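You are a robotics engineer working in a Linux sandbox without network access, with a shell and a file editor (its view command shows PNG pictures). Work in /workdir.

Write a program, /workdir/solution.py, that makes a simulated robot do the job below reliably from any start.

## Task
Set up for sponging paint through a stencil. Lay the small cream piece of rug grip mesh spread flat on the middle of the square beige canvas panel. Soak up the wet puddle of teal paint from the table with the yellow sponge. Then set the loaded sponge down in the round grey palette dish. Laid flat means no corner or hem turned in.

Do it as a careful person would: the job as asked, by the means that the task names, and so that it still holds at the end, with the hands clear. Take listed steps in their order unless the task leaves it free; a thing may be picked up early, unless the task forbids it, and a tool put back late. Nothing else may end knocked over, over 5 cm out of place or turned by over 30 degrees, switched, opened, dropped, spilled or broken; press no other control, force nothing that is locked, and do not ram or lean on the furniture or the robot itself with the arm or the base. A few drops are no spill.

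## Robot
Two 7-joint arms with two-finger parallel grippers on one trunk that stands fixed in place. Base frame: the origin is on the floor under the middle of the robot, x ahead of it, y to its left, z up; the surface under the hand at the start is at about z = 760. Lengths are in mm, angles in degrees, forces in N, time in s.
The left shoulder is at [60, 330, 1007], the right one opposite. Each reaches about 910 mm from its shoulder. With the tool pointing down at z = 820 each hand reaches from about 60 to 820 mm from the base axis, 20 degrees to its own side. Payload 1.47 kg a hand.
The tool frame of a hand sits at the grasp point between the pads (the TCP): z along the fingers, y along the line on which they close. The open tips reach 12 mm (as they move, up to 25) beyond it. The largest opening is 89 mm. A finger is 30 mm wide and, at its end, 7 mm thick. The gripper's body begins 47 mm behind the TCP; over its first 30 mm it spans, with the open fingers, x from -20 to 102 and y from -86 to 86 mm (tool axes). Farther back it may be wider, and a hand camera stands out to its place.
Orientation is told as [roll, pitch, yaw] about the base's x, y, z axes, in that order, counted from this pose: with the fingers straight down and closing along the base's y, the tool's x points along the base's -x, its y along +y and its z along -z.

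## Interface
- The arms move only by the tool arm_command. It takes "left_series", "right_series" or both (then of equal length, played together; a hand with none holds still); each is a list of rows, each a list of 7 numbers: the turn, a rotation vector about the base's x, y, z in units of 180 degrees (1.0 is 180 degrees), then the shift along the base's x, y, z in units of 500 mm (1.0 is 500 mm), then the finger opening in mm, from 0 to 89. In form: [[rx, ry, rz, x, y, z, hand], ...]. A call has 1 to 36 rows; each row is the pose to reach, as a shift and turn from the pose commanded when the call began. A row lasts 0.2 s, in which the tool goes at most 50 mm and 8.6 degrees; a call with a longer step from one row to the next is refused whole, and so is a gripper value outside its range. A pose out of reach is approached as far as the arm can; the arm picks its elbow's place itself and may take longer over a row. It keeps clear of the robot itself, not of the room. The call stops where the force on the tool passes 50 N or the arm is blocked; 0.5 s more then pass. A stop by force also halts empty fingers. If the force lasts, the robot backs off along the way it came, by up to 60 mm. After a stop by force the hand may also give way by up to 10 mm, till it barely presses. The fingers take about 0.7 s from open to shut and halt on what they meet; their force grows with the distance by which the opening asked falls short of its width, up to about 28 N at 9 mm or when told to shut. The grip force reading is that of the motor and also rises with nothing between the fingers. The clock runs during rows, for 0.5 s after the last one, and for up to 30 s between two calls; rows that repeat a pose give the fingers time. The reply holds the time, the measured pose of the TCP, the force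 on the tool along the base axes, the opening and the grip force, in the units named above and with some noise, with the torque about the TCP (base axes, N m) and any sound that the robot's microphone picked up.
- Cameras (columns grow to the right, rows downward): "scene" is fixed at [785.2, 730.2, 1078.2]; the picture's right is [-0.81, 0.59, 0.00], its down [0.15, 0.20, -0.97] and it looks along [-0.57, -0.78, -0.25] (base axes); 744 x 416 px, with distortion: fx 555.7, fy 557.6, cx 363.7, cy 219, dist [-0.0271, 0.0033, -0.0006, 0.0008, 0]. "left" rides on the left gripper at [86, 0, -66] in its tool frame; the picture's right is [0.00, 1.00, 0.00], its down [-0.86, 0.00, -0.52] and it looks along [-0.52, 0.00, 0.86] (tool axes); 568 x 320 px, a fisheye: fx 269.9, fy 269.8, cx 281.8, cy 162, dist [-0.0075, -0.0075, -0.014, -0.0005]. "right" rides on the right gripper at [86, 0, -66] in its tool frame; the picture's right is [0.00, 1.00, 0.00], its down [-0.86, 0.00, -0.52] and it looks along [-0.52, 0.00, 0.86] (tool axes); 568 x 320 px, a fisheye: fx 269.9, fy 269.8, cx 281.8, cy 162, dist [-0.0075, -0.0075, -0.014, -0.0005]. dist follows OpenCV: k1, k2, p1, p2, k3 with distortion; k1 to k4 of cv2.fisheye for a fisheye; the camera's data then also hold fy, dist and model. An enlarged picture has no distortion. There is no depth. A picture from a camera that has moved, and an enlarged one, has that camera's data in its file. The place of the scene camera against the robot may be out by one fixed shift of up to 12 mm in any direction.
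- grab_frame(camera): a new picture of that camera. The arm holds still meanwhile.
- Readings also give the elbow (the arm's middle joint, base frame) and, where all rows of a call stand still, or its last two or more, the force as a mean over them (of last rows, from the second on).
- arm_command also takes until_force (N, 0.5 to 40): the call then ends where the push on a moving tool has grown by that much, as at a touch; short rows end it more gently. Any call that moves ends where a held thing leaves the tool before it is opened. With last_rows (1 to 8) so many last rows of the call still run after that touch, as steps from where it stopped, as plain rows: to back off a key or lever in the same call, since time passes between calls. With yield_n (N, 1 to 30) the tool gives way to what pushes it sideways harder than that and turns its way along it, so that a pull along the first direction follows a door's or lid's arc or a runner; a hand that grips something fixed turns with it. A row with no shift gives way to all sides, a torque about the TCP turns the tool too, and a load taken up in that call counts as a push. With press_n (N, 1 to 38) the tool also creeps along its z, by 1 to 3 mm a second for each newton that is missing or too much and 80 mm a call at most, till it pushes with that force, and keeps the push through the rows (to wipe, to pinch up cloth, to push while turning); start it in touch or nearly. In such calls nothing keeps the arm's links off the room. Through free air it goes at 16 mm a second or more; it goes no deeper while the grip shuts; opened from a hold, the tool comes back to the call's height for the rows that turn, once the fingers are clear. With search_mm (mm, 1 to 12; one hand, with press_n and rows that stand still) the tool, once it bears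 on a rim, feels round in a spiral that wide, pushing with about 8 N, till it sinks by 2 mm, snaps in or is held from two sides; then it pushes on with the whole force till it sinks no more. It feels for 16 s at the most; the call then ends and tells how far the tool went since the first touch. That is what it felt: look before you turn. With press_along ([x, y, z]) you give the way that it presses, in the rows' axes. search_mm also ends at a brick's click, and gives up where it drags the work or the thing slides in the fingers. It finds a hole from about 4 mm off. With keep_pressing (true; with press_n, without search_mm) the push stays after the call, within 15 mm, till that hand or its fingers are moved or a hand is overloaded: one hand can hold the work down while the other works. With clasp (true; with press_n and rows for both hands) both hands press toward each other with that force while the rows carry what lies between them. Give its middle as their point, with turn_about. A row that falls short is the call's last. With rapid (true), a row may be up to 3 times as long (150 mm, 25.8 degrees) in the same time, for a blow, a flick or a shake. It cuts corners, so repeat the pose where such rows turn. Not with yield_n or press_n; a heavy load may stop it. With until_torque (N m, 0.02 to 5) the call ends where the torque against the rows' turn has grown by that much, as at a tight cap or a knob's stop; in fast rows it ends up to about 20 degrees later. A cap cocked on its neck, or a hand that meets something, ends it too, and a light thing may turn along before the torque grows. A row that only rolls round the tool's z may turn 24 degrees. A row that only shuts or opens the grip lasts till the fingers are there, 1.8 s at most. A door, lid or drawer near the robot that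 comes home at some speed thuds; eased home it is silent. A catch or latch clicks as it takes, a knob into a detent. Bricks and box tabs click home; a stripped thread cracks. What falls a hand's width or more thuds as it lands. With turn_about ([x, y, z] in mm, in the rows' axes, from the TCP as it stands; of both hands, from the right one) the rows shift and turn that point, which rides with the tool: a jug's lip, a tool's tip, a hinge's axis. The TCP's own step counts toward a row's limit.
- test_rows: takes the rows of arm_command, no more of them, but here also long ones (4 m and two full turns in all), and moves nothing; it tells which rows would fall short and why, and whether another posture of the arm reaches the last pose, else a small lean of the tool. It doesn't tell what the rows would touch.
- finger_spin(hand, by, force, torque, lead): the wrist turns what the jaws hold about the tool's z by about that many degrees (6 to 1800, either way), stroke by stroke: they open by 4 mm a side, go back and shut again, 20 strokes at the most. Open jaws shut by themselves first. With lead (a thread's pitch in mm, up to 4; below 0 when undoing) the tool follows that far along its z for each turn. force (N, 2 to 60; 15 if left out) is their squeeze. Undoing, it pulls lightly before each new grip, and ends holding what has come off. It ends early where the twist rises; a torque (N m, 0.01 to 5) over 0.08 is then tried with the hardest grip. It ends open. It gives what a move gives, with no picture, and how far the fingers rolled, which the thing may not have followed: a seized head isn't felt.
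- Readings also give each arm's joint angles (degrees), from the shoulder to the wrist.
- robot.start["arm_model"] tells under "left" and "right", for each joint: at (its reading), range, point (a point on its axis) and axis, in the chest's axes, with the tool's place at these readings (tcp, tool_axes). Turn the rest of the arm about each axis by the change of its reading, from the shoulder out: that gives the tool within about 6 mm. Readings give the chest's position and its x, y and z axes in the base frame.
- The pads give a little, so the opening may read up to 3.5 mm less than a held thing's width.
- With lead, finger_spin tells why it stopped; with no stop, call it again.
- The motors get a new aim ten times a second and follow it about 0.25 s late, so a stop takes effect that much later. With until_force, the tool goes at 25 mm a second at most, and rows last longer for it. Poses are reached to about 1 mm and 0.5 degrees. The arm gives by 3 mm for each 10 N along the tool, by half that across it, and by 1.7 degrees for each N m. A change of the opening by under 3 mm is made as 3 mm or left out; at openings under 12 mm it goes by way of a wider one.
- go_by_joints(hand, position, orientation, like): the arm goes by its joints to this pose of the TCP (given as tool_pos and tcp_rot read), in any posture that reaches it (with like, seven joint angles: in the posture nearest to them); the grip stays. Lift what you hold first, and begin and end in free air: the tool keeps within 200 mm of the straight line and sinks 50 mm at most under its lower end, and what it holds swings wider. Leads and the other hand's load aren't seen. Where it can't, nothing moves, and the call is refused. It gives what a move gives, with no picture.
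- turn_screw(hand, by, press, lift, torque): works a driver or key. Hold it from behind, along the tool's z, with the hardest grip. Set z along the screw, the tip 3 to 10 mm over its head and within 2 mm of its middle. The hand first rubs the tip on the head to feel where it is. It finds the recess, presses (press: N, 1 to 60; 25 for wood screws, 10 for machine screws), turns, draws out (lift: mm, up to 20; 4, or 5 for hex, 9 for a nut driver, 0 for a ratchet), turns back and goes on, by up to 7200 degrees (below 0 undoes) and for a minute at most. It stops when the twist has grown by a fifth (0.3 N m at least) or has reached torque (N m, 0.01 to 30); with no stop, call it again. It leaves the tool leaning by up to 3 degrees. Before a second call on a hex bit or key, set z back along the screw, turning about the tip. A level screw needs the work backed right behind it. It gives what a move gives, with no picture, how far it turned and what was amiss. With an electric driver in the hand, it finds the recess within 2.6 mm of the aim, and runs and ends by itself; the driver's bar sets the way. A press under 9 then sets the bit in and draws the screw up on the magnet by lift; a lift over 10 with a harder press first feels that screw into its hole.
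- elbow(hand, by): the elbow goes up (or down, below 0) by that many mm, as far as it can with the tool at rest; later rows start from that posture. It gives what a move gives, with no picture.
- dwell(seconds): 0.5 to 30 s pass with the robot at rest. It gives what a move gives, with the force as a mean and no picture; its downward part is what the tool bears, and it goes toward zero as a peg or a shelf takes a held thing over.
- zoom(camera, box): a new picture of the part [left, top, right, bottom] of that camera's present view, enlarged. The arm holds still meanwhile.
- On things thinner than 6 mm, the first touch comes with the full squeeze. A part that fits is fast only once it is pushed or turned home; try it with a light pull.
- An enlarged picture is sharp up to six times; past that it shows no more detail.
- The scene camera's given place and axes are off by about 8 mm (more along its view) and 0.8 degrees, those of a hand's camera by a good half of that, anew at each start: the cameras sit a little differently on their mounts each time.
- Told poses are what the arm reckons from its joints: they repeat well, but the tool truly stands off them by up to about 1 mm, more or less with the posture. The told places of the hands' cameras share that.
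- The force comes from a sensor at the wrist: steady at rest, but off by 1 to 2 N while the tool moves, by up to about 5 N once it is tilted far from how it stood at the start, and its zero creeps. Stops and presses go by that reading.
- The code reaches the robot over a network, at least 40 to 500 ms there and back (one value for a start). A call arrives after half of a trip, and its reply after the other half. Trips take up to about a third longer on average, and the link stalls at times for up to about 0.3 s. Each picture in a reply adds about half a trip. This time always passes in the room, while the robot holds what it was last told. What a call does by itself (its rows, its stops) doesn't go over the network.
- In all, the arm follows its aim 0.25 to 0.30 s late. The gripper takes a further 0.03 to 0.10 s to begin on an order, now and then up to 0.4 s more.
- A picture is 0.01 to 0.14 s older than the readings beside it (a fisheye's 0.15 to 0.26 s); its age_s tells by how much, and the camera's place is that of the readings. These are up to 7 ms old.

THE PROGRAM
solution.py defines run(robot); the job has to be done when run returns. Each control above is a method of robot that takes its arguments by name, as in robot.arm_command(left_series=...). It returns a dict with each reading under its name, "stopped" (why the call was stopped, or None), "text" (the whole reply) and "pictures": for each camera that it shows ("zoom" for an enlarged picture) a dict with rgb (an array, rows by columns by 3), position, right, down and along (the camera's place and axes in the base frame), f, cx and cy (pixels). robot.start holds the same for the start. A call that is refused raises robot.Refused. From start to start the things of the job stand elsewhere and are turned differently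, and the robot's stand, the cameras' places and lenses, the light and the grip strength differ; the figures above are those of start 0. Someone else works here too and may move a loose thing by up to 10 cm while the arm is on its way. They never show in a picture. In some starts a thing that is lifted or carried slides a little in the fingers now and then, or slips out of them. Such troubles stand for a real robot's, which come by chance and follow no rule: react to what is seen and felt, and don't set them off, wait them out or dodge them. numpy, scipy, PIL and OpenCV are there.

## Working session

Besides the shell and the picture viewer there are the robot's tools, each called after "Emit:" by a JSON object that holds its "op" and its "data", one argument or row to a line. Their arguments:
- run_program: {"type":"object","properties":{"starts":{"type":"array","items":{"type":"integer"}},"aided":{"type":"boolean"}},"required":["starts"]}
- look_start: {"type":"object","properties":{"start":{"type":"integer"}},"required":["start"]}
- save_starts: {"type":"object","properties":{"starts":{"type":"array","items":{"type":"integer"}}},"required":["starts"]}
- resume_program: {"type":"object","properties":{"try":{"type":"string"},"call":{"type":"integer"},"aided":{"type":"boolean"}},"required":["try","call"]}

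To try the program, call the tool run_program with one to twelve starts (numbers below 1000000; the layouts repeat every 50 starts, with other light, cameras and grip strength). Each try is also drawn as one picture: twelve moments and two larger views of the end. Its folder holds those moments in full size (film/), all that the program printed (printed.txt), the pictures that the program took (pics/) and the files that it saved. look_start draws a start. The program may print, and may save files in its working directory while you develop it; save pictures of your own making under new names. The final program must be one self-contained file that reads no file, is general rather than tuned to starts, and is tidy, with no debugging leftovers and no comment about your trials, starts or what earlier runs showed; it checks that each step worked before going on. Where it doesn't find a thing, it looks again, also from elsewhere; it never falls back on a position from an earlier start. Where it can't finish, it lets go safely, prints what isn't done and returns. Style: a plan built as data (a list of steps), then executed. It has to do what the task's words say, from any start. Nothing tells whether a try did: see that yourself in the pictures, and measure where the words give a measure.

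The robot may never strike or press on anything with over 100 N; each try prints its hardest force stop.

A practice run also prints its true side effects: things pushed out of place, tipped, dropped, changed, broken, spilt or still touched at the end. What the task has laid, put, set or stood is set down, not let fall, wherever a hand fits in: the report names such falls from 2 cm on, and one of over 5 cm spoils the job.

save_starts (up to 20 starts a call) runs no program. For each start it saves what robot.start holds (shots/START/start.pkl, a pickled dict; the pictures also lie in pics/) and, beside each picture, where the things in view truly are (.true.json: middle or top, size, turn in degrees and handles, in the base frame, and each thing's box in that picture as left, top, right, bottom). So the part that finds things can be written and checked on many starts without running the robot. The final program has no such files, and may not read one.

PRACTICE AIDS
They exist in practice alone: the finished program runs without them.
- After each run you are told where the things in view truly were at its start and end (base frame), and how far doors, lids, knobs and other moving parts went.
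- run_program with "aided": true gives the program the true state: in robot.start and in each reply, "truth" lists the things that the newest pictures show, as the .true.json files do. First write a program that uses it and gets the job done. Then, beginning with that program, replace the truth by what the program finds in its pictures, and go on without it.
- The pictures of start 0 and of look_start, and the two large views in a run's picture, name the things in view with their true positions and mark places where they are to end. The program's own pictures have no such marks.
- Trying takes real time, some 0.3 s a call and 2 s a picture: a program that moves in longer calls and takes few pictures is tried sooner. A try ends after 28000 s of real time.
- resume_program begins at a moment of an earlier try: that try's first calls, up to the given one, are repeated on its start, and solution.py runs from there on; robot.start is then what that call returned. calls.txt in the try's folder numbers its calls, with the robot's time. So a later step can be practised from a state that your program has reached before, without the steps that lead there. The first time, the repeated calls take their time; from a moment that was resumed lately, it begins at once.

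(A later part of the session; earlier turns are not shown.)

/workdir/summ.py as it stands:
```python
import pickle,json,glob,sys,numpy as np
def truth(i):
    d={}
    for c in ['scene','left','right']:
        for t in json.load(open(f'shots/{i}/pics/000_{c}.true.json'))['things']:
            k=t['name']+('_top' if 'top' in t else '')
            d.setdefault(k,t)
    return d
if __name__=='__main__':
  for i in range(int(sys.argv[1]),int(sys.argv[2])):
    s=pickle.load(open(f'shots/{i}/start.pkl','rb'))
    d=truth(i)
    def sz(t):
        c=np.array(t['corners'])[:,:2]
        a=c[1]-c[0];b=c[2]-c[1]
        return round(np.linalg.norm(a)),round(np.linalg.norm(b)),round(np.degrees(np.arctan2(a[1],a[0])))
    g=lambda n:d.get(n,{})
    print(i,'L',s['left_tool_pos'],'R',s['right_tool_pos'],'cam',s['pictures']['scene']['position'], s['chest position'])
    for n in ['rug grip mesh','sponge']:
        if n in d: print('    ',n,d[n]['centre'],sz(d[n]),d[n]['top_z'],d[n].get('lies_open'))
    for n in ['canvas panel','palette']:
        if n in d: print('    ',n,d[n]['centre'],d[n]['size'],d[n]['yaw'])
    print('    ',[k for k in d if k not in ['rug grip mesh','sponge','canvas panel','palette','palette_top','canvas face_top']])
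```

View /workdir/v/t.png

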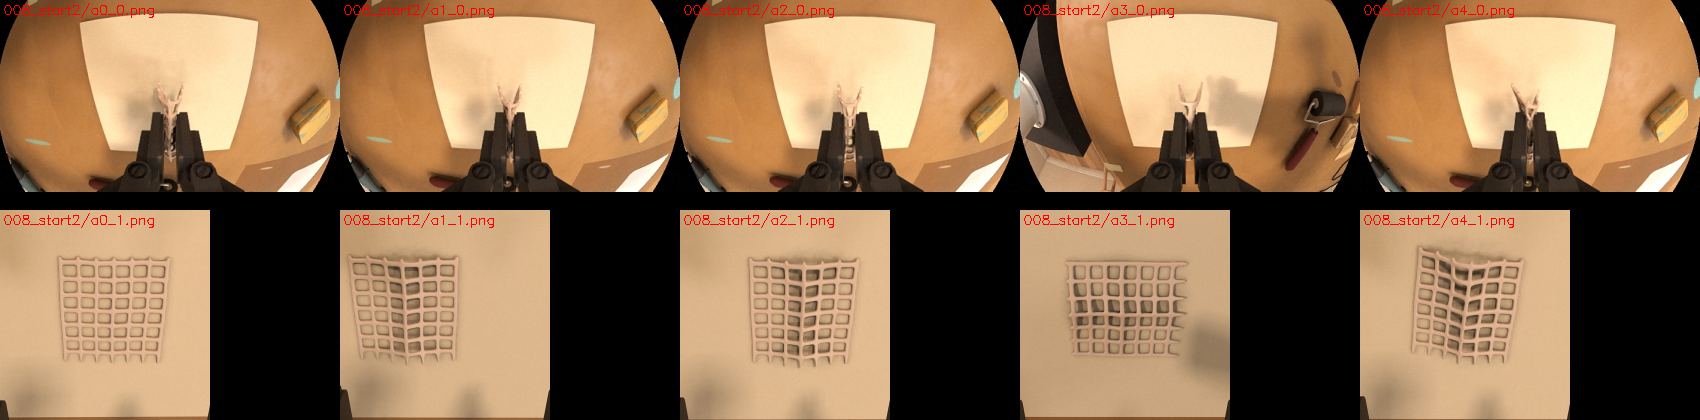

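```bash
mkdir -p /workdir/src; cd /workdir; cat > src/a_head.py <<'E'
"""Set up for sponging paint through a stencil.

The rug grip mesh goes flat onto the middle of the canvas panel, the puddle of
paint goes into the sponge, and the sponge goes into the palette dish.
Lengths are in mm, angles in degrees and forces in N, all in the base frame.
"""
from collections import namedtuple
from itertools import product

import cv2
import numpy as np
from scipy import ndimage, optimize, signal
from scipy.spatial.transform import Rotation

# The things of the job.
TABLE_Z = 760.0
CANVAS_SIDE, CANVAS_HEIGHT = 150.0, 4.0
MESH_LENGTH, MESH_WIDTH, MESH_PITCH = 62.0, 56.0, 9.2
SPONGE_LENGTH, SPONGE_WIDTH, SPONGE_HEIGHT = 60.0, 41.0, 28.0
DISH_WIDTH, DISH_HEIGHT, DISH_FLOOR = 132.0, 18.0, 4.0

# The robot.
SHOULDER = {"left": np.array([60.0, 330.0]), "right": np.array([60.0, -330.0])}
SIDE = {"left": 1, "right": -1}
OTHER = {"left": "right", "right": "left"}
TOOL_DOWN = np.diag([-1.0, 1.0, -1.0])
REACH = 712.0
OPEN = 89.0
TIP = 25.5  # how far nearly shut fingertips stand beyond the TCP

Spot = namedtuple("Spot", "xy yaw size")


class Trouble(Exception):
    """A step did not go as it should."""


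def unit(angle):
    return np.array([np.cos(np.radians(angle)), np.sin(np.radians(angle))])


def heading(vector):
    return float(np.degrees(np.arctan2(vector[1], vector[0])))


def distance(a, b):
    return float(np.linalg.norm(np.subtract(a, b)))


def nearest_turn(angle, to, period):
    """The angle that equals `angle` up to whole periods and lies nearest to `to`."""
    return to + (angle - to + period / 2) % period - period / 2


E
cat > src/b_camera.py <<'E'
# ---------------------------------------------------------------- cameras

def project(camera, points):
    """The pixels at which a hand's fisheye camera shows these points."""
    offset = np.asarray(points, float) - camera["position"]
    x, y, z = (offset @ camera[axis] for axis in ("right", "down", "along"))
    radius = np.hypot(x, y) + 1e-9
    angle = np.minimum(np.arctan2(radius, z), 1.3)
    scale = angle * np.polyval([*camera["dist"][::-1], 1.0], angle ** 2) / radius
    return np.stack([camera["cx"] + camera["f"] * x * scale,
                     camera["cy"] + camera["fy"] * y * scale], -1)


def carried(camera, turn, shift):
    """The same camera, turned about the origin and then shifted."""
    moved = dict(camera, position=turn @ camera["position"] + shift)
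    moved.update({axis: turn @ camera[axis] for axis in ("right", "down", "along")})
    return moved


def remounted(camera, error):
    """A camera in the tool frame with its mounting error (shift, turn) put right."""
    turn = Rotation.from_rotvec(error[3:], degrees=True).as_matrix()
    return carried(camera, turn, camera["position"] + error[:3] - turn @ camera["position"])


def mounting_error(camera):
    """Fits the camera's mounting to the outline of the wide open fingers in its picture."""
    outline = []
    for side in (-1, 1):
        inner, outer = side * 45.1, side * 52.1
        outline += list(np.linspace([-10, inner, 11.4], [10, inner, 11.4], 6))
        outline += list(np.linspace([-15.4, inner, -10.6], [-15.4, inner, 5.4], 6))
        outline += list(np.linspace([15.4, outer, -0.6], [15.4, outer, 6.4], 4))
        outline += list(np.linspace([15.4, side * 47.1, 10.5], [15.4, side * 50.1, 10.5], 4))
    outline = np.array(outline)
    value = cv2.GaussianBlur(camera["rgb"].max(2).astype(np.float32), (0, 0), 0.6)
    dark = cv2.resize(value, None, fx=3, fy=3) < 0.55 * camera["table"].max()
    field = (ndimage.distance_transform_edt(~dark) - ndimage.distance_transform_edt(dark)) / 3

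    def misses(pixels):
        return ndimage.map_coordinates(field, [pixels[..., 1] * 3 + 1, pixels[..., 0] * 3 + 1],
                                       order=1, mode="nearest")

    def residuals(error):
        return np.r_[misses(project(remounted(camera, error), outline)) / 0.7,
                     error[:3] / 3.0, error[3:] / 0.3]

    shifts = np.array(list(product(np.arange(-12.0, 13.0, 2.0), repeat=3)))
    costs = np.minimum(abs(misses(project(camera, outline - shifts[:, None]))), 5).sum(1)
    first = np.r_[shifts[costs.argmin()], 0, 0, 0]
    fit = optimize.least_squares(residuals, first, loss="soft_l1", jac="3-point")
    return fit.x if np.median(abs(fit.fun[:len(outline)])) < 1.5 else None


def box_pixels(camera, low, high):
    """Which pixels a box with these corners covers."""
    points = np.array(list(product(*np.linspace(low, high, 4).T)))
    covered = np.zeros(camera["rgb"].shape[:2], np.uint8)
    cv2.fillConvexPoly(covered, cv2.convexHull(np.int32(project(camera, points).round())), 1)
    return covered > 0


def clear_pixels(camera, gap, load):
    """Where a camera in the tool frame sees the room, not its lens rim, fingers or load."""
    rows, columns = np.indices(camera["rgb"].shape[:2])
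    clear = np.hypot(columns - camera["cx"], rows - camera["cy"]) < 1.02 * camera["f"]
    tip = 2.0 + np.interp(gap, [20, 45, 70, OPEN], [TIP, 23.5, 19.0, 12.0])
    boxes = [load] if load else []
    for side in (-1, 1):
        boxes.append(([-18, side * (gap / 2 - 2), -30], [18, side * (gap / 2 + 12), tip]))
        boxes.append(([-20, side * (gap / 2 - 4), -60], [20, side * (gap / 2 + 36), tip - 30]))
    for low, high in boxes:
        clear &= ~box_pixels(camera, low, high)
    return clear


def table_colour(rgb):
    """The colour of the bare table: the middle of the well lit brown pixels."""
    pixels = rgb[::3, ::3].reshape(-1, 3).astype(np.float32) + 1
    pixels = pixels[pixels.max(1) > 0.5 * np.percentile(pixels.max(1), 75)]
    warmth = np.log(pixels[:, 0] / pixels[:, 2])
    return np.median(pixels[warmth > np.percentile(warmth, 75) - 0.22], 0)


class TopView:
    """A picture redrawn as a map of a level plane; rows run along x and columns along y.

    light, green and blue are log ratios against the bare table: of brightness,
    of green to red and of blue to green.
    """

    def __init__(self, camera, z, centre, half, step=1.0):
        self.z, self.step = z, step
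        self.eye = camera["position"]
        self.origin = np.asarray(centre, float) - half
        cells = np.indices(np.int32(2 * np.ones(2) * half / step) + 1)
        self.xy = self.origin + np.moveaxis(cells, 0, -1) * step
        points = np.dstack([self.xy, np.full(cells.shape[1:], z)])
        pixels = project(camera, points).astype(np.float32)
        rgb = cv2.remap(camera["rgb"].astype(np.float32), pixels, None, cv2.INTER_LINEAR,
                        borderMode=cv2.BORDER_REPLICATE)
        self.seen = cv2.remap(np.uint8(camera["clear"]), pixels, None, cv2.INTER_NEAREST) > 0
        red, green, blue = np.moveaxis(np.log((rgb + 4) / (camera["table"] + 4)), -1, 0)
        self.light, self.green, self.blue = green, green - red, blue - green

    def disc(self, width):
        cells = int(width / self.step) // 2 * 2 + 1
        return cv2.getStructuringElement(cv2.MORPH_ELLIPSE, (cells, cells))

    def smooth(self, image, sigma):
        return cv2.GaussianBlur(np.float32(image), (0, 0), sigma / self.step)

    def opened(self, image, width):
        return cv2.morphologyEx(np.float32(image), cv2.MORPH_OPEN, self.disc(width))

    def closed(self, image, width):
        return cv2.morphologyEx(np.float32(image), cv2.MORPH_CLOSE, self.disc(width))

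    def grown(self, mask, by):
        return cv2.dilate(np.uint8(mask), self.disc(2 * by)) > 0

    def blobs(self, mask, least_area):
        labels, count = ndimage.label(mask)
        areas = np.bincount(labels.ravel(), minlength=count + 1) * self.step ** 2
        return [labels == k for k in range(1, count + 1) if areas[k] >= least_area]

    def sees_all_of(self, blob):
        around = self.grown(blob, 4)
        inside = not (around[[0, -1]].any() or around[:, [0, -1]].any())
        return inside and bool(self.seen[around].all())


E
cat > viewf.py <<'E'
import pickle,sys,json
exec(open('src/a_head.py').read()+open('src/b_camera.py').read())
def loadpic(png):
    c=json.load(open(png[:-4]+'.json')); c={k:(np.array(v) if isinstance(v,list) else v) for k,v in c.items()}
    c['rgb']=cv2.imread(png)[:,:,::-1].copy(); c['table']=table_colour(c['rgb']); return c
if __name__=='__main__':
    T=[]
    for f in sys.argv[1:]:
        c=loadpic(f); l=np.log((c['rgb']+4.)/(c['table']+4)); l=cv2.GaussianBlur(l,(0,0),1)
        L,G,B=l[...,1],l[...,1]-l[...,0],l[...,2]-l[...,1]
        g=lambda v:cv2.applyColorMap(np.uint8(np.clip(v,0,1)*255),cv2.COLORMAP_JET)
        T.append(cv2.resize(np.hstack([c['rgb'][:,:,::-1],g((G-B)/0.4+0.25),g((1.7*G-B)/0.4+0.25),g((G+B)/0.8+0.25)]),None,fx=0.7,fy=0.7))
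    cv2.imwrite('v/t.png',np.vstack(T))
E
ls runs/005_start0/pics/*right.png; python3 viewf.py shots/1/pics/000_right.png shots/5/pics/000_right.png shots/6/pics/000_right.png runs/005_start0/pics/028_right.png runs/005_start0/pics/016_right.png
```

```text
runs/005_start0/pics/000_right.png
runs/005_start0/pics/009_right.png
runs/005_start0/pics/012_right.png
runs/005_start0/pics/016_right.png
runs/005_start0/pics/020_right.png
runs/005_start0/pics/022_right.png
runs/005_start0/pics/024_right.png
runs/005_start0/pics/033_right.png
runs/005_start0/pics/035_right.png
runs/005_start0/pics/037_right.png
runs/005_start0/pics/041_right.png
runs/005_start0/pics/044_right.pngTraceback (most recent call last):
  File "/workdir/viewf.py", line 9, in <module>
    c=loadpic(f); l=np.log((c['rgb']+4.)/(c['table']+4)); l=cv2.GaussianBlur(l,(0,0),1)
  File "/workdir/viewf.py", line 4, in loadpic
    c=json.load(open(png[:-4]+'.json')); c={k:(np.array(v) if isinstance(v,list) else v) for k,v in c.items()}
                ~~~~^^^^^^^^^^^^^^^^^^
FileNotFoundError: [Errno 2] No such file or directory: 'runs/005_start0/pics/028_right.json'
```

```bash
cd /workdir; python3 viewf.py shots/1/pics/000_right.png shots/5/pics/000_right.png shots/6/pics/000_right.png runs/005_start0/pics/024_right.png runs/005_start0/pics/016_right.png
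```

```text
(no output)
```

View /workdir/v/t.png

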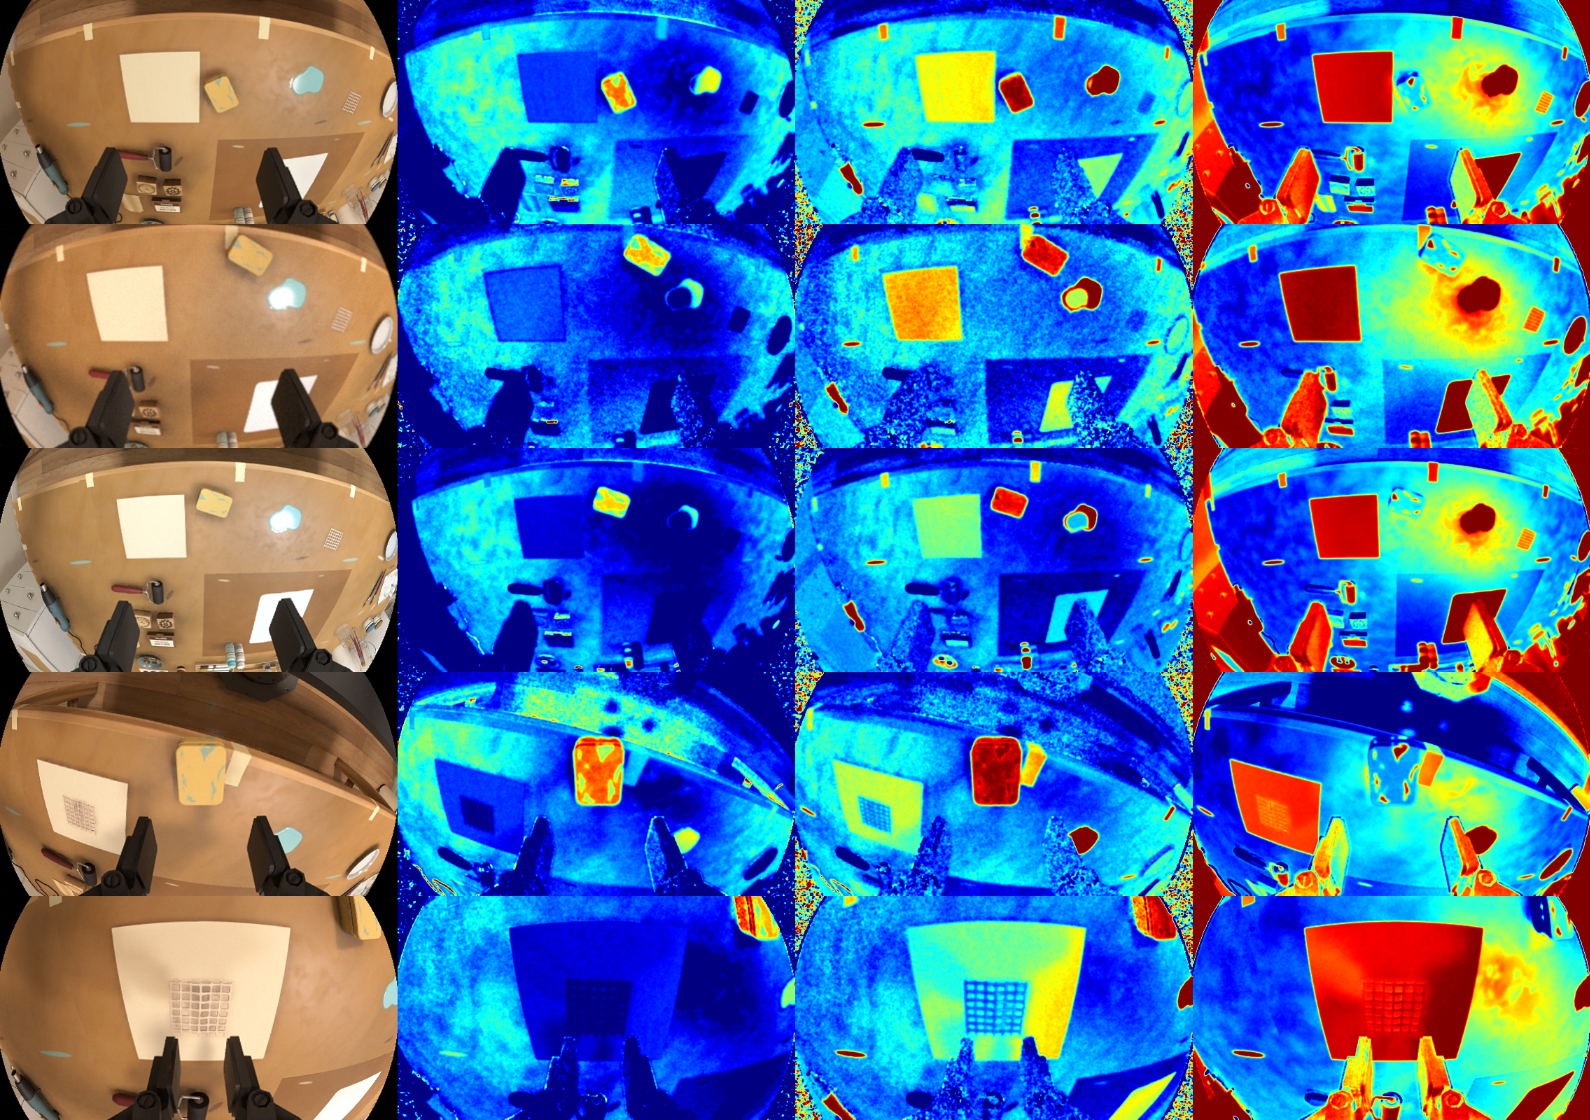

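```bash
cd /workdir; cat > src/c_find.py <<'E'
# ---------------------------------------------------------------- finding things

def rectangle(length, width, yaw):
    corners = np.array([[1, 1], [-1, 1], [-1, -1], [1, -1]]) * [length / 2, width / 2]
    return corners @ np.array([unit(yaw), unit(yaw + 90)])


def best_fit(view, evidence, outline, yaws, band=10.0):
    """Lays a convex outline(yaw) where it has evidence inside and none around it.

    Gives the spot, and how well the visible parts agree with it (1 at best).
    """
    votes = (np.clip(evidence, 0, 1) - 0.5) * view.seen
    best = None
    for yaw in yaws:
        corners = outline(yaw)
        radius = int((abs(corners).max() + band) / view.step) + 2
        inside = np.zeros((2 * radius + 1,) * 2, np.uint8)
        hull = cv2.convexHull(np.int32((corners[:, ::-1] / view.step + radius) * 16))
        cv2.fillConvexPoly(inside, hull, 1, shift=4)
        ring = view.grown(inside, band) & (inside == 0)
        weights = inside / inside.sum() - ring / ring.sum()
        scores = signal.fftconvolve(votes, weights[::-1, ::-1], mode="same")
        cell = np.unravel_index(scores.argmax(), scores.shape)
        if best is None or scores[cell] > best[0]:
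            best = scores[cell], cell, yaw, inside > 0, ring
    _, (row, column), yaw, inside, ring = best
    window = np.s_[row:row + len(ring), column:column + len(ring)]
    seen, votes = (np.pad(image, len(ring) // 2)[window] for image in (view.seen, votes))
    agreement = 0.0
    if min(seen[inside].mean(), seen[ring].mean()) > 0.5:
        agreement = votes[inside & seen].mean() - votes[ring & seen].mean()
    return Spot(view.xy[row, column], float(yaw), None), agreement


def ramp(value, middle, width):
    return np.clip(0.5 + (value - middle) / width, 0, 1)


def find_canvas(camera, centre, half):
    def fit(centre, half, step, yaws):
        view = TopView(camera, TABLE_Z + CANVAS_HEIGHT, centre, half, step)
        green, blue = view.smooth(view.green, 1.0), view.smooth(view.blue, 1.0)
        cream = np.minimum.reduce([ramp(green + blue, 0.19, 0.1), ramp(green, 0.075, 0.05),
                                   ramp(blue, 0.04, 0.06), ramp(view.light, -0.3, 0.2),
                                   ramp(-green, -0.36, 0.06)])
        return best_fit(view, cream, lambda yaw: rectangle(CANVAS_SIDE, CANVAS_SIDE, yaw), yaws)

    spot, _ = fit(centre, half, 3.0, range(-45, 45, 6))
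    spot, agreement = fit(spot.xy, 110, 1.0, spot.yaw + np.arange(-4, 5, 2))
    return spot if agreement > 0.68 else None


def find_dish(camera, centre, half):
    rim = np.array([unit(angle) for angle in range(0, 360, 6)]) * DISH_WIDTH / 2

    def fit(centre, half, step):
        view = TopView(camera, TABLE_Z + DISH_HEIGHT, centre, half, step)
        green, blue = view.smooth(view.green, 1.0), view.smooth(view.blue, 1.0)
        grey = np.minimum.reduce([ramp(blue, 0.2, 0.08), ramp(green, 0.11, 0.06),
                                  ramp(view.light, -0.6, 0.2), ramp(blue - green, -0.02, 0.06)])
        view.seen &= ~view.grown(view.opened(yellowness(view) > 0.5, 10), 3)
        return best_fit(view, grey, lambda yaw: rim, [0])

    spot, _ = fit(centre, half, 3.0)
    spot, agreement = fit(spot.xy, 100, 1.0)
    return spot if agreement > 0.75 else None


def yellowness(view):
    green, blue = view.smooth(view.green, 1.2), view.smooth(view.blue, 1.2)
    return np.minimum.reduce([ramp(1.7 * green - blue, 0.16, 0.08), ramp(-blue, -0.03, 0.06),
                              ramp(view.light, -0.75, 0.2)])


def find_sponge(camera, centre, half, floor=TABLE_Z):
    """Fits the outline of the sponge's top together with the sides that face the camera."""
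    top = floor + SPONGE_HEIGHT
    shrink = (camera["position"][2] - top) / (camera["position"][2] - floor - 3)

    def fit(centre, half, step, yaws, near):
        view = TopView(camera, top, centre, half, step)

        def outline(yaw):
            face = np.vstack([rectangle(SPONGE_LENGTH, SPONGE_WIDTH - 7, yaw),
                              rectangle(SPONGE_LENGTH - 7, SPONGE_WIDTH, yaw)])
            if near is None:
                return face
            return np.vstack([face, face * shrink + (view.eye[:2] - near) * (1 - shrink)])

        return best_fit(view, view.closed(yellowness(view), 12), outline, yaws, band=7.0)

    spot, _ = fit(centre, half, 2.5, range(-90, 90, 15), None)
    spot, _ = fit(spot.xy, 70, 1.5, range(-90, 90, 6), spot.xy)
    spot, agreement = fit(spot.xy, 60, 0.7, spot.yaw + np.arange(-5, 6), spot.xy)
    return spot if agreement > 0.62 else None


def mesh_in(view):
    """The patch of fine, regular grid in a view, as a rectangle along its strands."""
    light = view.smooth(view.light, 0.7)
    fine = (light - view.smooth(light, 3.0)) * view.seen
    texture = view.smooth(view.closed(light, 11) - view.opened(light, 11), 1.0) * view.seen
    best, best_share = None, 0.12
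    for rough in view.blobs(view.opened(texture > 0.06, 16) > 0, 700):
        level = np.median(texture[rough])
        patches = view.blobs(view.opened(rough & (texture > 0.5 * level), 14) > 0, 700)
        for patch in patches:
            xy, ripple = view.xy[patch], fine[patch] - fine[patch].mean()
            if len(xy) * view.step ** 2 > 2.2 * MESH_LENGTH * MESH_WIDTH:
                continue

            def share(yaw):
                waves = np.exp(2j * np.pi * np.outer(1 / (MESH_PITCH * np.array([0.95, 1, 1.05])),
                                                     xy @ unit(yaw)))
                return 2 * (abs(waves @ ripple) ** 2).max() / (len(xy) * (ripple ** 2).sum())

            yaw = max(range(0, 90, 4), key=lambda yaw: share(yaw) + share(yaw + 90))
            yaw = max(yaw + np.arange(-3, 3.1, 0.5), key=lambda yaw: share(yaw) + share(yaw + 90))
            regular = share(yaw) + share(yaw + 90)
            if regular > best_share and view.sees_all_of(patch):
                best, best_share = (xy, yaw), regular
    if best is None:
        return None
    xy, yaw = best
    axes = np.array([unit(yaw), unit(yaw + 90)])
    low, high = np.percentile(xy @ axes.T, [5, 95], axis=0)
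    length, width = (high - low) / 0.89
    filled = len(xy) * view.step ** 2 / (length * width)
    if width > length:
        length, width, yaw = width, length, yaw + 90
    return Spot((low + high) / 2 @ axes, float(yaw), (length, width, filled))


def find_mesh(camera, centre, half, floor=TABLE_Z):
    spot = mesh_in(TopView(camera, floor + 1.5, centre, half, 1.0))
    return spot and mesh_in(TopView(camera, floor + 1.5, spot.xy, 65, 0.5))


def find_puddle(camera, centre, half):
    """The broad patch of teal, lamp glare on it included; its size is its outline."""
    view = TopView(camera, TABLE_Z, centre, half, 1.5)
    green, blue = view.smooth(view.green, 1.2), view.smooth(view.blue, 1.2)
    teal = (green > 0.36) & (blue > 0.15) & (view.light > 0) & view.seen
    glare = (green > 0.15) & (blue > 0.22) & (view.light > 0.25) & view.seen
    best, most = None, 500.0
    for patch in view.blobs(view.opened(teal | glare, 20) > 0, 1500):
        area, teal_area = patch.sum() * view.step ** 2, (patch & teal).sum() * view.step ** 2
        if area < 12000 and teal_area > most and view.sees_all_of(patch):
            best, most = view.xy[patch], teal_area
    if best is None:
        return None
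    return Spot(best.mean(0), 0.0, cv2.convexHull(np.float32(best))[:, 0])


E
cat > vis.py <<'E'
import pickle,sys,json,time
exec(''.join(open(f'src/{n}.py').read() for n in('a_head','b_camera','c_find')))
def rpy(r,p,y): return Rotation.from_euler('xyz',[r,p,y],degrees=True)
def mkcam(pic,pos,rot,gap,err=None,load=None):
    R=rpy(*rot).as_matrix()@TOOL_DOWN; t=np.array(pos)
    c=carried(pic,R.T,-R.T@t); c['table']=table_colour(c['rgb'])
    if err is None: err=mounting_error(c)
    c=remounted(c,err); c['clear']=clear_pixels(c,gap,load)
    return carried(c,R,t),err
E
cat > t1.py <<'E'
exec(open('vis.py').read())
from summ import truth
np.set_printoptions(precision=1,suppress=True,linewidth=200)
E={}
for i in range(int(sys.argv[1]),int(sys.argv[2])):
    s=pickle.load(open(f'shots/{i}/start.pkl','rb')); d=truth(i); m=np.array(d['rug grip mesh']['centre'][:2])
    for h in('left','right'):
        t0=time.time()
        c,err=mkcam(s['pictures'][h],s[h+'_tool_pos'],s[h+'_tcp_rot'],89)
        out=f'{i:2d} {h[0]}'
        for n,f,T in[('mesh',find_mesh,d['rug grip mesh']),('canvas',find_canvas,d['canvas panel']),('sponge',find_sponge,d['sponge']),('dish',find_dish,d.get('palette')),('puddle',find_puddle,{'centre':m+[-49,-168]})]:
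            r=f(c,np.array([460,s[h+'_tool_pos'][1]]),np.array([260,480]))
            if r is None: out+=f' | {n} -'; continue
            e=r.xy-T['centre'][:2] if T else r.xy
            ex=''
            if n=='mesh': ex=f' {nearest_turn(r.yaw+11,0,180):.0f} {r.size[0]:.0f}x{r.size[1]:.0f} {r.size[2]:.2f}'
            if n=='sponge':
                q=np.array(T['corners'])[:,:2]; v=max([q[1]-q[0],q[2]-q[1]],key=np.linalg.norm); ex=f' {nearest_turn(r.yaw-heading(v),0,180):.0f}'
            out+=f' | {n} {e[0]:.0f},{e[1]:.0f}'+ex
        print(out,f'{time.time()-t0:.1f}s')
E
python3 t1.py 0 20
```

```text
 0 l | mesh 0,-1 -0 57x56 0.99 | canvas - | sponge -2,-1 1 | dish 0,-2 | puddle 3,-2 0.5s
 0 r | mesh - | canvas 5,1 | sponge - | dish - | puddle -0,-0 0.4s
 1 l | mesh -5,-3 90 56x56 0.99 | canvas -3,717 | sponge -4,-3 -3 | dish -5,-6 | puddle -1,-3 0.5s
 1 r | mesh 1,0 89 56x56 0.99 | canvas -3,0 | sponge -1,0 2 | dish - | puddle 7,-6 0.4s
 2 l | mesh -0,-2 -0 56x55 0.99 | canvas - | sponge -1,-3 1 | dish 5,-2 | puddle 3,-3 0.4s
 2 r | mesh 2,-2 -90 56x55 0.99 | canvas 3,-0 | sponge 0,-0 -1 | dish - | puddle - 0.5s
 3 l | mesh -0,-1 -90 56x56 0.99 | canvas 3,1 | sponge 3,-2 0 | dish - | puddle 4,-2 0.4s
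 3 r | mesh -10,2 0 56x55 0.99 | canvas -5,1 | sponge -8,1 -1 | dish - | puddle -3,-0 0.4s
 4 l | mesh -4,-2 -0 56x55 0.99 | canvas -4,-2 | sponge -4,-3 -1 | dish 1,-2 | puddle -1,-4 0.4s
 4 r | mesh -1,1 -0 56x56 0.99 | canvas 0,0 | sponge 1,1 -1 | dish - | puddle 3,-2 0.4s
 5 l | mesh -1,-1 -0 56x56 0.99 | canvas - | sponge 0,-1 -1 | dish 529,401 | puddle 3,-2 0.4s
 5 r | mesh -3,-7 -0 55x53 0.99 | canvas -3,-3 | sponge -3,-3 1 | dish - | puddle 9,-10 0.4s
 6 l | mesh -2,1 0 56x56 0.99 | canvas 25,885 | sponge -0,-0 0 | dish -5,2 | puddle 2,0 0.5s
 6 r | mesh -3,-3 -0 55x55 0.99 | canvas -2,-0 | sponge -2,-1 -2 | dish - | puddle 4,-6 0.5s
 7 l | mesh -0,0 0 56x55 0.99 | canvas -21,833 | sponge 1,-1 -1 | dish -2,1 | puddle 3,-1 0.4s
 7 r | mesh -4,1 0 56x55 0.99 | canvas -3,1 | sponge -3,0 2 | dish - | puddle 4,-3 0.5s
 8 l | mesh -0,-2 -0 57x56 0.99 | canvas - | sponge -0,-2 3 | dish -1,-0 | puddle 3,-3 0.5s
 8 r | mesh -1,-6 -0 56x53 0.99 | canvas -2,-4 | sponge - | dish - | puddle 2,-3 0.5s
 9 l | mesh -3,-1 -90 56x56 0.99 | canvas -78,846 | sponge -0,-3 2 | dish 392,527 | puddle 2,-2 0.5s
 9 r | mesh -1,-1 0 56x55 0.99 | canvas -2,0 | sponge -1,-2 -1 | dish - | puddle 7,-1 0.5s
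10 l | mesh 1,-2 0 56x56 0.99 | canvas 2,-1 | sponge 2,-3 3 | dish -1,-2 | puddle 4,-3 0.5s
10 r | mesh -2,2 -90 56x56 0.99 | canvas 0,1 | sponge 0,0 -0 | dish - | puddle 4,-1 0.5s
11 l | mesh -1,-2 -0 56x56 0.99 | canvas -22,826 | sponge -2,-3 -1 | dish 394,449 | puddle 2,-3 0.5s
11 r | mesh 0,-2 0 57x55 0.99 | canvas 1,-1 | sponge 1,-3 -0 | dish - | puddle 8,-4 0.4s
12 l | mesh -2,-1 -0 56x56 0.99 | canvas - | sponge -0,-4 4 | dish - | puddle 1,-2 0.5s
12 r | mesh -2,2 90 56x56 0.99 | canvas -2,0 | sponge - | dish - | puddle 3,-1 0.5s
13 l | mesh -1,-1 -0 56x55 0.99 | canvas 23,869 | sponge 0,-5 1 | dish -2,-1 | puddle 1,-2 0.5s
13 r | mesh -2,-1 0 56x56 0.99 | canvas -1,-0 | sponge 0,-0 -0 | dish - | puddle 4,-2 0.5s
14 l | mesh -1,-0 -0 56x55 0.99 | canvas 84,758 | sponge -1,-1 -2 | dish -3,-1 | puddle 2,-2 0.5s
14 r | mesh -3,-2 -0 56x55 0.99 | canvas -4,-0 | sponge -2,-2 -1 | dish - | puddle 1,-1 0.5s
15 l | mesh -6,-1 -0 57x56 0.99 | canvas -26,845 | sponge -6,1 0 | dish 439,573 | puddle -3,-2 0.5s
15 r | mesh 1,-1 -1 56x56 0.99 | canvas -1,-0 | sponge -1,-2 -2 | dish - | puddle 6,-5 0.5s
16 l | mesh -2,-2 -0 56x56 0.99 | canvas -71,648 | sponge -2,-5 1 | dish -2,-2 | puddle 2,-3 0.5s
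16 r | mesh -2,1 -90 56x56 0.99 | canvas 1,0 | sponge - | dish - | puddle 3,-3 0.5s
17 l | mesh -1,0 -0 57x56 0.99 | canvas 48,753 | sponge -1,-2 -2 | dish -2,-2 | puddle 2,-1 0.4s
17 r | mesh -3,-4 0 56x55 0.99 | canvas 0,-1 | sponge -2,-2 1 | dish - | puddle 3,-5 0.5s
18 l | mesh 1,-1 -0 56x55 0.99 | canvas 24,694 | sponge 1,-4 -0 | dish 0,-2 | puddle 4,-3 0.4s
18 r | mesh 1,-6 -0 56x54 0.99 | canvas 0,-3 | sponge -0,-3 -1 | dish - | puddle 7,-6 0.4s
19 l | mesh -4,-1 90 57x56 0.99 | canvas -51,864 | sponge - | dish -2,-2 | puddle -0,-2 0.5s
19 r | mesh 1,-5 -0 55x54 0.99 | canvas -1,-2 | sponge - | dish - | puddle 6,-3 0.5s
```

```bash
cd /workdir; ls src runs; python3 - <<'E'
s=open('src/c_find.py').read()
s=s.replace("""                                   ramp(-green, -0.36, 0.06)])""","""                                   ramp(-green, -0.36, 0.06), ramp(green - blue, -0.075, 0.04)])""")
s=s.replace("return spot if agreement > 0.68 else None","return spot if agreement > 0.75 else None")
open('src/c_find.py','w').write(s)
E
python3 t1.py 0 40 > /tmp/o.txt; awk -F'|' '{print $1,$3}' /tmp/o.txt | paste - - - - ; echo; sed -n 41,80p /tmp/o.txt | cut -d'|' -f1,2,4,5,6
```

```text
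runs:
003_start0
004_start0
005_start0
006_start0
007_start1
008_start2

src:
a_head.py
b_camera.py
c_find.py
 0 l   canvas - 	 0 r   canvas - 	 1 l   canvas - 	 1 r   canvas -3,0 
 2 l   canvas -1,1 	 2 r   canvas 3,-0 	 3 l   canvas - 	 3 r   canvas - 
 4 l   canvas -4,-2 	 4 r   canvas - 	 5 l   canvas 0,-1 	 5 r   canvas -3,-3 
 6 l   canvas - 	 6 r   canvas - 	 7 l   canvas - 	 7 r   canvas -3,1 
 8 l   canvas - 	 8 r   canvas -2,-4 	 9 l   canvas -1,-2 	 9 r   canvas -2,0 
10 l   canvas 2,-1 	10 r   canvas - 	11 l   canvas - 	11 r   canvas 1,-1 
12 l   canvas -2,-2 	12 r   canvas -1,-1 	13 l   canvas - 	13 r   canvas -1,-0 
14 l   canvas - 	14 r   canvas -4,-0 	15 l   canvas - 	15 r   canvas - 
16 l   canvas - 	16 r   canvas 1,-1 	17 l   canvas - 	17 r   canvas - 
18 l   canvas - 	18 r   canvas 0,-3 	19 l   canvas - 	19 r   canvas -1,-2 
20 l   canvas - 	20 r   canvas - 	21 l   canvas - 	21 r   canvas -2,-1 
22 l   canvas - 	22 r   canvas -2,-0 	23 l   canvas - 	23 r   canvas -1,-0 
24 l   canvas - 	24 r   canvas - 	25 l   canvas - 	25 r   canvas 1,-2 
26 l   canvas 0,-7 	26 r   canvas - 	27 l   canvas - 	27 r   canvas -2,-1 
28 l   canvas - 	28 r   canvas - 	29 l   canvas - 	29 r   canvas -1,-0 
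30 l   canvas - 	30 r   canvas -3,-1 	31 l   canvas 0,-2 	31 r   canvas -2,-1 
32 l   canvas - 	32 r   canvas -4,-3 	33 l   canvas -3,-1 	33 r   canvas - 
34 l   canvas - 	34 r   canvas -3,-1 	35 l   canvas - 	35 r   canvas - 
36 l   canvas - 	36 r   canvas 1,1 	37 l   canvas - 	37 r   canvas -4,-2 
38 l   canvas - 	38 r   canvas -5,-2 	39 l   canvas - 	39 r   canvas -1,-2 

20 l | mesh -2,1 -90 55x55 0.99 | sponge -1,2 -3 | dish -4,1 | puddle 2,1 0.4s
20 r | mesh 1,-1 0 56x55 0.99 | sponge 1,-1 0 | dish - | puddle 7,-3 0.5s
21 l | mesh -2,-4 -0 57x56 0.99 | sponge -3,-5 1 | dish -1,-5 | puddle 1,-5 0.5s
21 r | mesh -2,-2 -0 56x56 0.99 | sponge -1,-3 1 | dish - | puddle 4,-5 0.5s
22 l | mesh -2,-2 -0 56x56 0.99 | sponge -2,-2 -2 | dish 0,-5 | puddle 0,-4 0.5s
22 r | mesh -1,-2 -0 56x55 0.99 | sponge -0,-2 1 | dish - | puddle 3,-2 0.5s
23 l | mesh 3,-2 -0 56x56 0.99 | sponge 3,-3 0 | dish 424,487 | puddle 6,-3 0.5s
23 r | mesh -3,-1 0 56x55 0.99 | sponge -0,-1 2 | dish - | puddle 3,-3 0.5s
24 l | mesh -1,-0 -0 56x56 0.99 | sponge 1,0 -1 | dish -3,-2 | puddle 3,-1 0.5s
24 r | mesh -2,-6 0 55x54 0.99 | sponge 1,-3 1 | dish - | puddle 6,-8 0.5s
25 l | mesh -0,-0 -0 56x55 0.99 | sponge 0,-6 -4 | dish -2,-0 | puddle 3,-1 0.5s
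25 r | mesh 3,-6 -0 55x54 0.99 | sponge - | dish - | puddle 7,-6 0.5s
26 l | mesh 0,-4 -0 57x56 0.99 | sponge 1,-6 -3 | dish 419,381 | puddle 3,-5 0.5s
26 r | mesh - | sponge - | dish - | puddle - 0.4s
27 l | mesh -2,-1 -0 57x56 0.99 | sponge -0,-2 1 | dish -3,-2 | puddle 2,-2 0.6s
27 r | mesh -3,-3 -0 56x55 0.99 | sponge -0,-3 -3 | dish - | puddle 5,-4 0.5s
28 l | mesh -3,-1 -0 56x55 0.99 | sponge -2,-2 -3 | dish 435,526 | puddle 1,-2 0.5s
28 r | mesh 156,-545 -89 61x20 0.94 | sponge - | dish - | puddle - 0.5s
29 l | mesh -0,-3 -0 56x56 0.99 | sponge 2,-4 -1 | dish -1,-3 | puddle 4,-2 0.5s
29 r | mesh -1,-0 0 56x56 0.99 | sponge -0,-2 -2 | dish - | puddle 6,-5 0.5s
30 l | mesh -2,-1 0 56x55 0.99 | sponge -2,-0 -0 | dish -5,-2 | puddle 2,-2 0.5s
30 r | mesh -3,-3 -0 56x56 0.99 | sponge -3,-2 1 | dish - | puddle 2,-5 0.5s
31 l | mesh -1,-3 0 56x56 0.99 | sponge -0,-3 1 | dish -1,-4 | puddle 3,-5 0.5s
31 r | mesh -4,-2 0 56x54 0.99 | sponge -2,-1 -1 | dish - | puddle 3,-3 0.5s
32 l | mesh 0,-1 -0 57x56 0.99 | sponge -0,-2 -2 | dish -1,-1 | puddle 3,-1 0.5s
32 r | mesh -3,-7 -1 56x54 0.99 | sponge -3,-2 -0 | dish - | puddle 3,-8 0.5s
33 l | mesh -2,-1 -0 56x56 0.99 | sponge - | dish -3,-1 | puddle 1,-2 0.5s
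33 r | mesh 2,-2 -0 56x56 0.99 | sponge 1,-1 0 | dish - | puddle 6,-4 0.5s
34 l | mesh -1,-1 0 56x56 0.99 | sponge -1,-2 1 | dish -3,-3 | puddle 2,-2 0.6s
34 r | mesh -3,-2 -0 56x55 0.99 | sponge - | dish - | puddle 4,-4 0.5s
35 l | mesh -3,1 0 56x56 0.99 | sponge -1,0 3 | dish -4,-0 | puddle 1,1 0.5s
35 r | mesh -4,1 0 56x55 0.99 | sponge -2,-3 2 | dish - | puddle 4,-4 0.5s
36 l | mesh -3,-3 90 56x55 0.99 | sponge -2,-5 1 | dish -4,-3 | puddle 0,-3 0.5s
36 r | mesh -3,1 0 57x56 0.99 | sponge 1,-1 0 | dish - | puddle - 0.5s
37 l | mesh 1,-2 -0 56x55 0.99 | sponge 0,-6 3 | dish 438,544 | puddle 4,-4 0.5s
37 r | mesh -4,-5 -0 57x56 0.99 | sponge -3,-5 -2 | dish - | puddle 2,-5 0.5s
38 l | mesh -1,-0 90 56x56 0.99 | sponge -2,-1 -3 | dish -2,-1 | puddle 2,-1 0.5s
38 r | mesh -6,-4 0 55x52 0.99 | sponge -3,1 -0 | dish - | puddle 1,-4 0.5s
39 l | mesh -2,-1 -0 56x56 0.99 | sponge -2,-3 -2 | dish 342,563 | puddle 2,-2 0.5s
39 r | mesh -2,-4 -0 55x55 0.99 | sponge -1,-2 1 | dish - | puddle 5,-4 0.5s
```

```bash
cd /workdir; cat > t2.py <<'E'
exec(open('vis.py').read())
from summ import truth
np.set_printoptions(precision=3,suppress=True,linewidth=200)
R={}
for i in range(40):
    s=pickle.load(open(f'shots/{i}/start.pkl','rb')); d=truth(i); m=np.array(d['rug grip mesh']['centre'][:2])
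    for h in('left','right'):
        c,err=mkcam(s['pictures'][h],s[h+'_tool_pos'],s[h+'_tcp_rot'],89,err=np.zeros(6))
        for n,cc,r,z in[('canvas',d['canvas panel']['centre'],45,764),('dish',d.get('palette',{}).get('centre'),30,770),('table',m+[40,-90],20,760),('table2',m+[0,-380],8,760),('puddle',m+[-47,-170],20,760)]:
            if cc is None: continue
            v=TopView(c,z,cc[:2],r,3)
            if v.seen.mean()<0.7: continue
            f=lambda a:np.median(a[v.seen])
            R.setdefault(n+h,[]).append([f(v.light),f(v.green),f(v.blue),f(v.green-v.blue),f(v.green+v.blue)])
for n,v in sorted(R.items()):
    v=np.array(v); print(n,len(v),*[k+str(np.percentile(v[:,j],[0,50,100])) for j,k in enumerate(['L','G','B','G-B','G+B'])])
E
python3 t2.py
```

```text
canvasleft 38 L[0.456 0.514 0.615] G[0.186 0.216 0.308] B[0.258 0.29  0.322] G-B[-0.099 -0.068  0.004] G+B[0.452 0.502 0.613]
canvasright 37 L[0.499 0.593 0.662] G[0.221 0.249 0.324] B[0.256 0.305 0.409] G-B[-0.091 -0.046  0.015] G+B[0.485 0.556 0.727]
dishleft 31 L[0.343 0.505 0.578] G[0.257 0.27  0.31 ] B[0.421 0.439 0.462] G-B[-0.183 -0.165 -0.138] G+B[0.687 0.708 0.762]
dishright 11 L[0.5   0.614 0.637] G[0.28  0.295 0.322] B[0.405 0.426 0.482] G-B[-0.173 -0.131 -0.107] G+B[0.69  0.723 0.805]
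puddleleft 40 L[0.382 0.457 0.593] G[0.465 0.56  0.581] B[0.437 0.459 0.472] G-B[0.01  0.099 0.132] G+B[0.92  1.021 1.046]
puddleright 39 L[0.458 0.576 0.714] G[0.264 0.574 0.606] B[0.404 0.465 0.504] G-B[-0.17   0.105  0.15 ] G+B[0.69  1.033 1.096]
table2left 40 L[-0.1    0.014  0.381] G[-0.045 -0.021  0.129] B[-0.106 -0.069  0.024] G-B[0.028 0.051 0.16 ] G+B[-0.131 -0.091  0.144]
table2right 39 L[-0.096  0.186  0.495] G[0.018 0.055 0.15 ] B[-0.095  0.102  0.238] G-B[-0.115 -0.049  0.215] G+B[0.014 0.151 0.35 ]
tableleft 40 L[-0.05   0.062  0.171] G[0.006 0.028 0.043] B[0.049 0.104 0.137] G-B[-0.107 -0.077 -0.037] G+B[0.058 0.133 0.179]
tableright 40 L[0.12  0.188 0.294] G[0.057 0.074 0.1  ] B[0.104 0.174 0.213] G-B[-0.13  -0.096 -0.038] G+B[0.17  0.248 0.298]
```

```bash
cd /workdir; cat > t3.py <<'E'
exec(open('vis.py').read())
import glob
np.set_printoptions(precision=2,suppress=True,linewidth=200)
def loadpic(png):
    c=json.load(open(png[:-4]+'.json')); c={k:(np.array(v) if isinstance(v,list) else v) for k,v in c.items()}
    c['rgb']=cv2.imread(png)[:,:,::-1].copy(); return c
for f in sorted(glob.glob('runs/005_start0/pics/*right.png'))[:10]:
    c=loadpic(f); c['table']=np.array([200.,150,100]); c['clear']=c['rgb'].max(2)>60
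    o=f[-13:]+str(table_colour(c['rgb']))
    for n,cc,z in[('canvas',(375,-330),764),('table',(400,-240),760),('pud',(396,-50),760),('t2',(440,30),760)]:
        v=TopView(c,z,cc,10,2)
        if v.seen.mean()>0.8: o+=f' {n} '+str(np.array([np.median(a[v.seen]) for a in(v.light,v.green,v.blue)]))
    print(o)
E
python3 t3.py
```

```text
000_right.png[168. 115.  67.] pud [0.34 0.52 0.37] t2 [-0.08 -0.03 -0.03]
009_right.png[174. 123.  76.] pud [0.29 0.52 0.37] t2 [-0.31 -0.07 -0.06]
012_right.png[152. 103.  60.] canvas [0.3  0.13 0.17] table [0.1  0.02 0.12]
016_right.png[162. 110.  64.] canvas [0.34 0.13 0.17] table [0.13 0.02 0.12] pud [0.39 0.5  0.36]
020_right.png[165. 113.  67.] canvas [0.33 0.13 0.17] table [0.09 0.   0.08]
022_right.png[162. 110.  63.] canvas [0.31 0.13 0.17] table [0.1  0.02 0.12]
024_right.png[174. 122.  76.] canvas [0.38 0.16 0.19] table [-0.16 -0.03 -0.03] t2 [-0.05 -0.01  0.02]
033_right.png[171. 119.  72.] canvas [0.45 0.22 0.19] pud [0.46 0.43 0.36]
035_right.png[164. 114.  69.] canvas [0.33 0.16 0.19] pud [0.33 0.46 0.36] t2 [-0.09 -0.01  0.02]
037_right.png[180. 128.  77.] canvas [0.32 0.14 0.18] table [-0.11 -0.07 -0.16] pud [-0.31 -0.02 -0.19] t2 [-0.01 -0.    0.05]
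```

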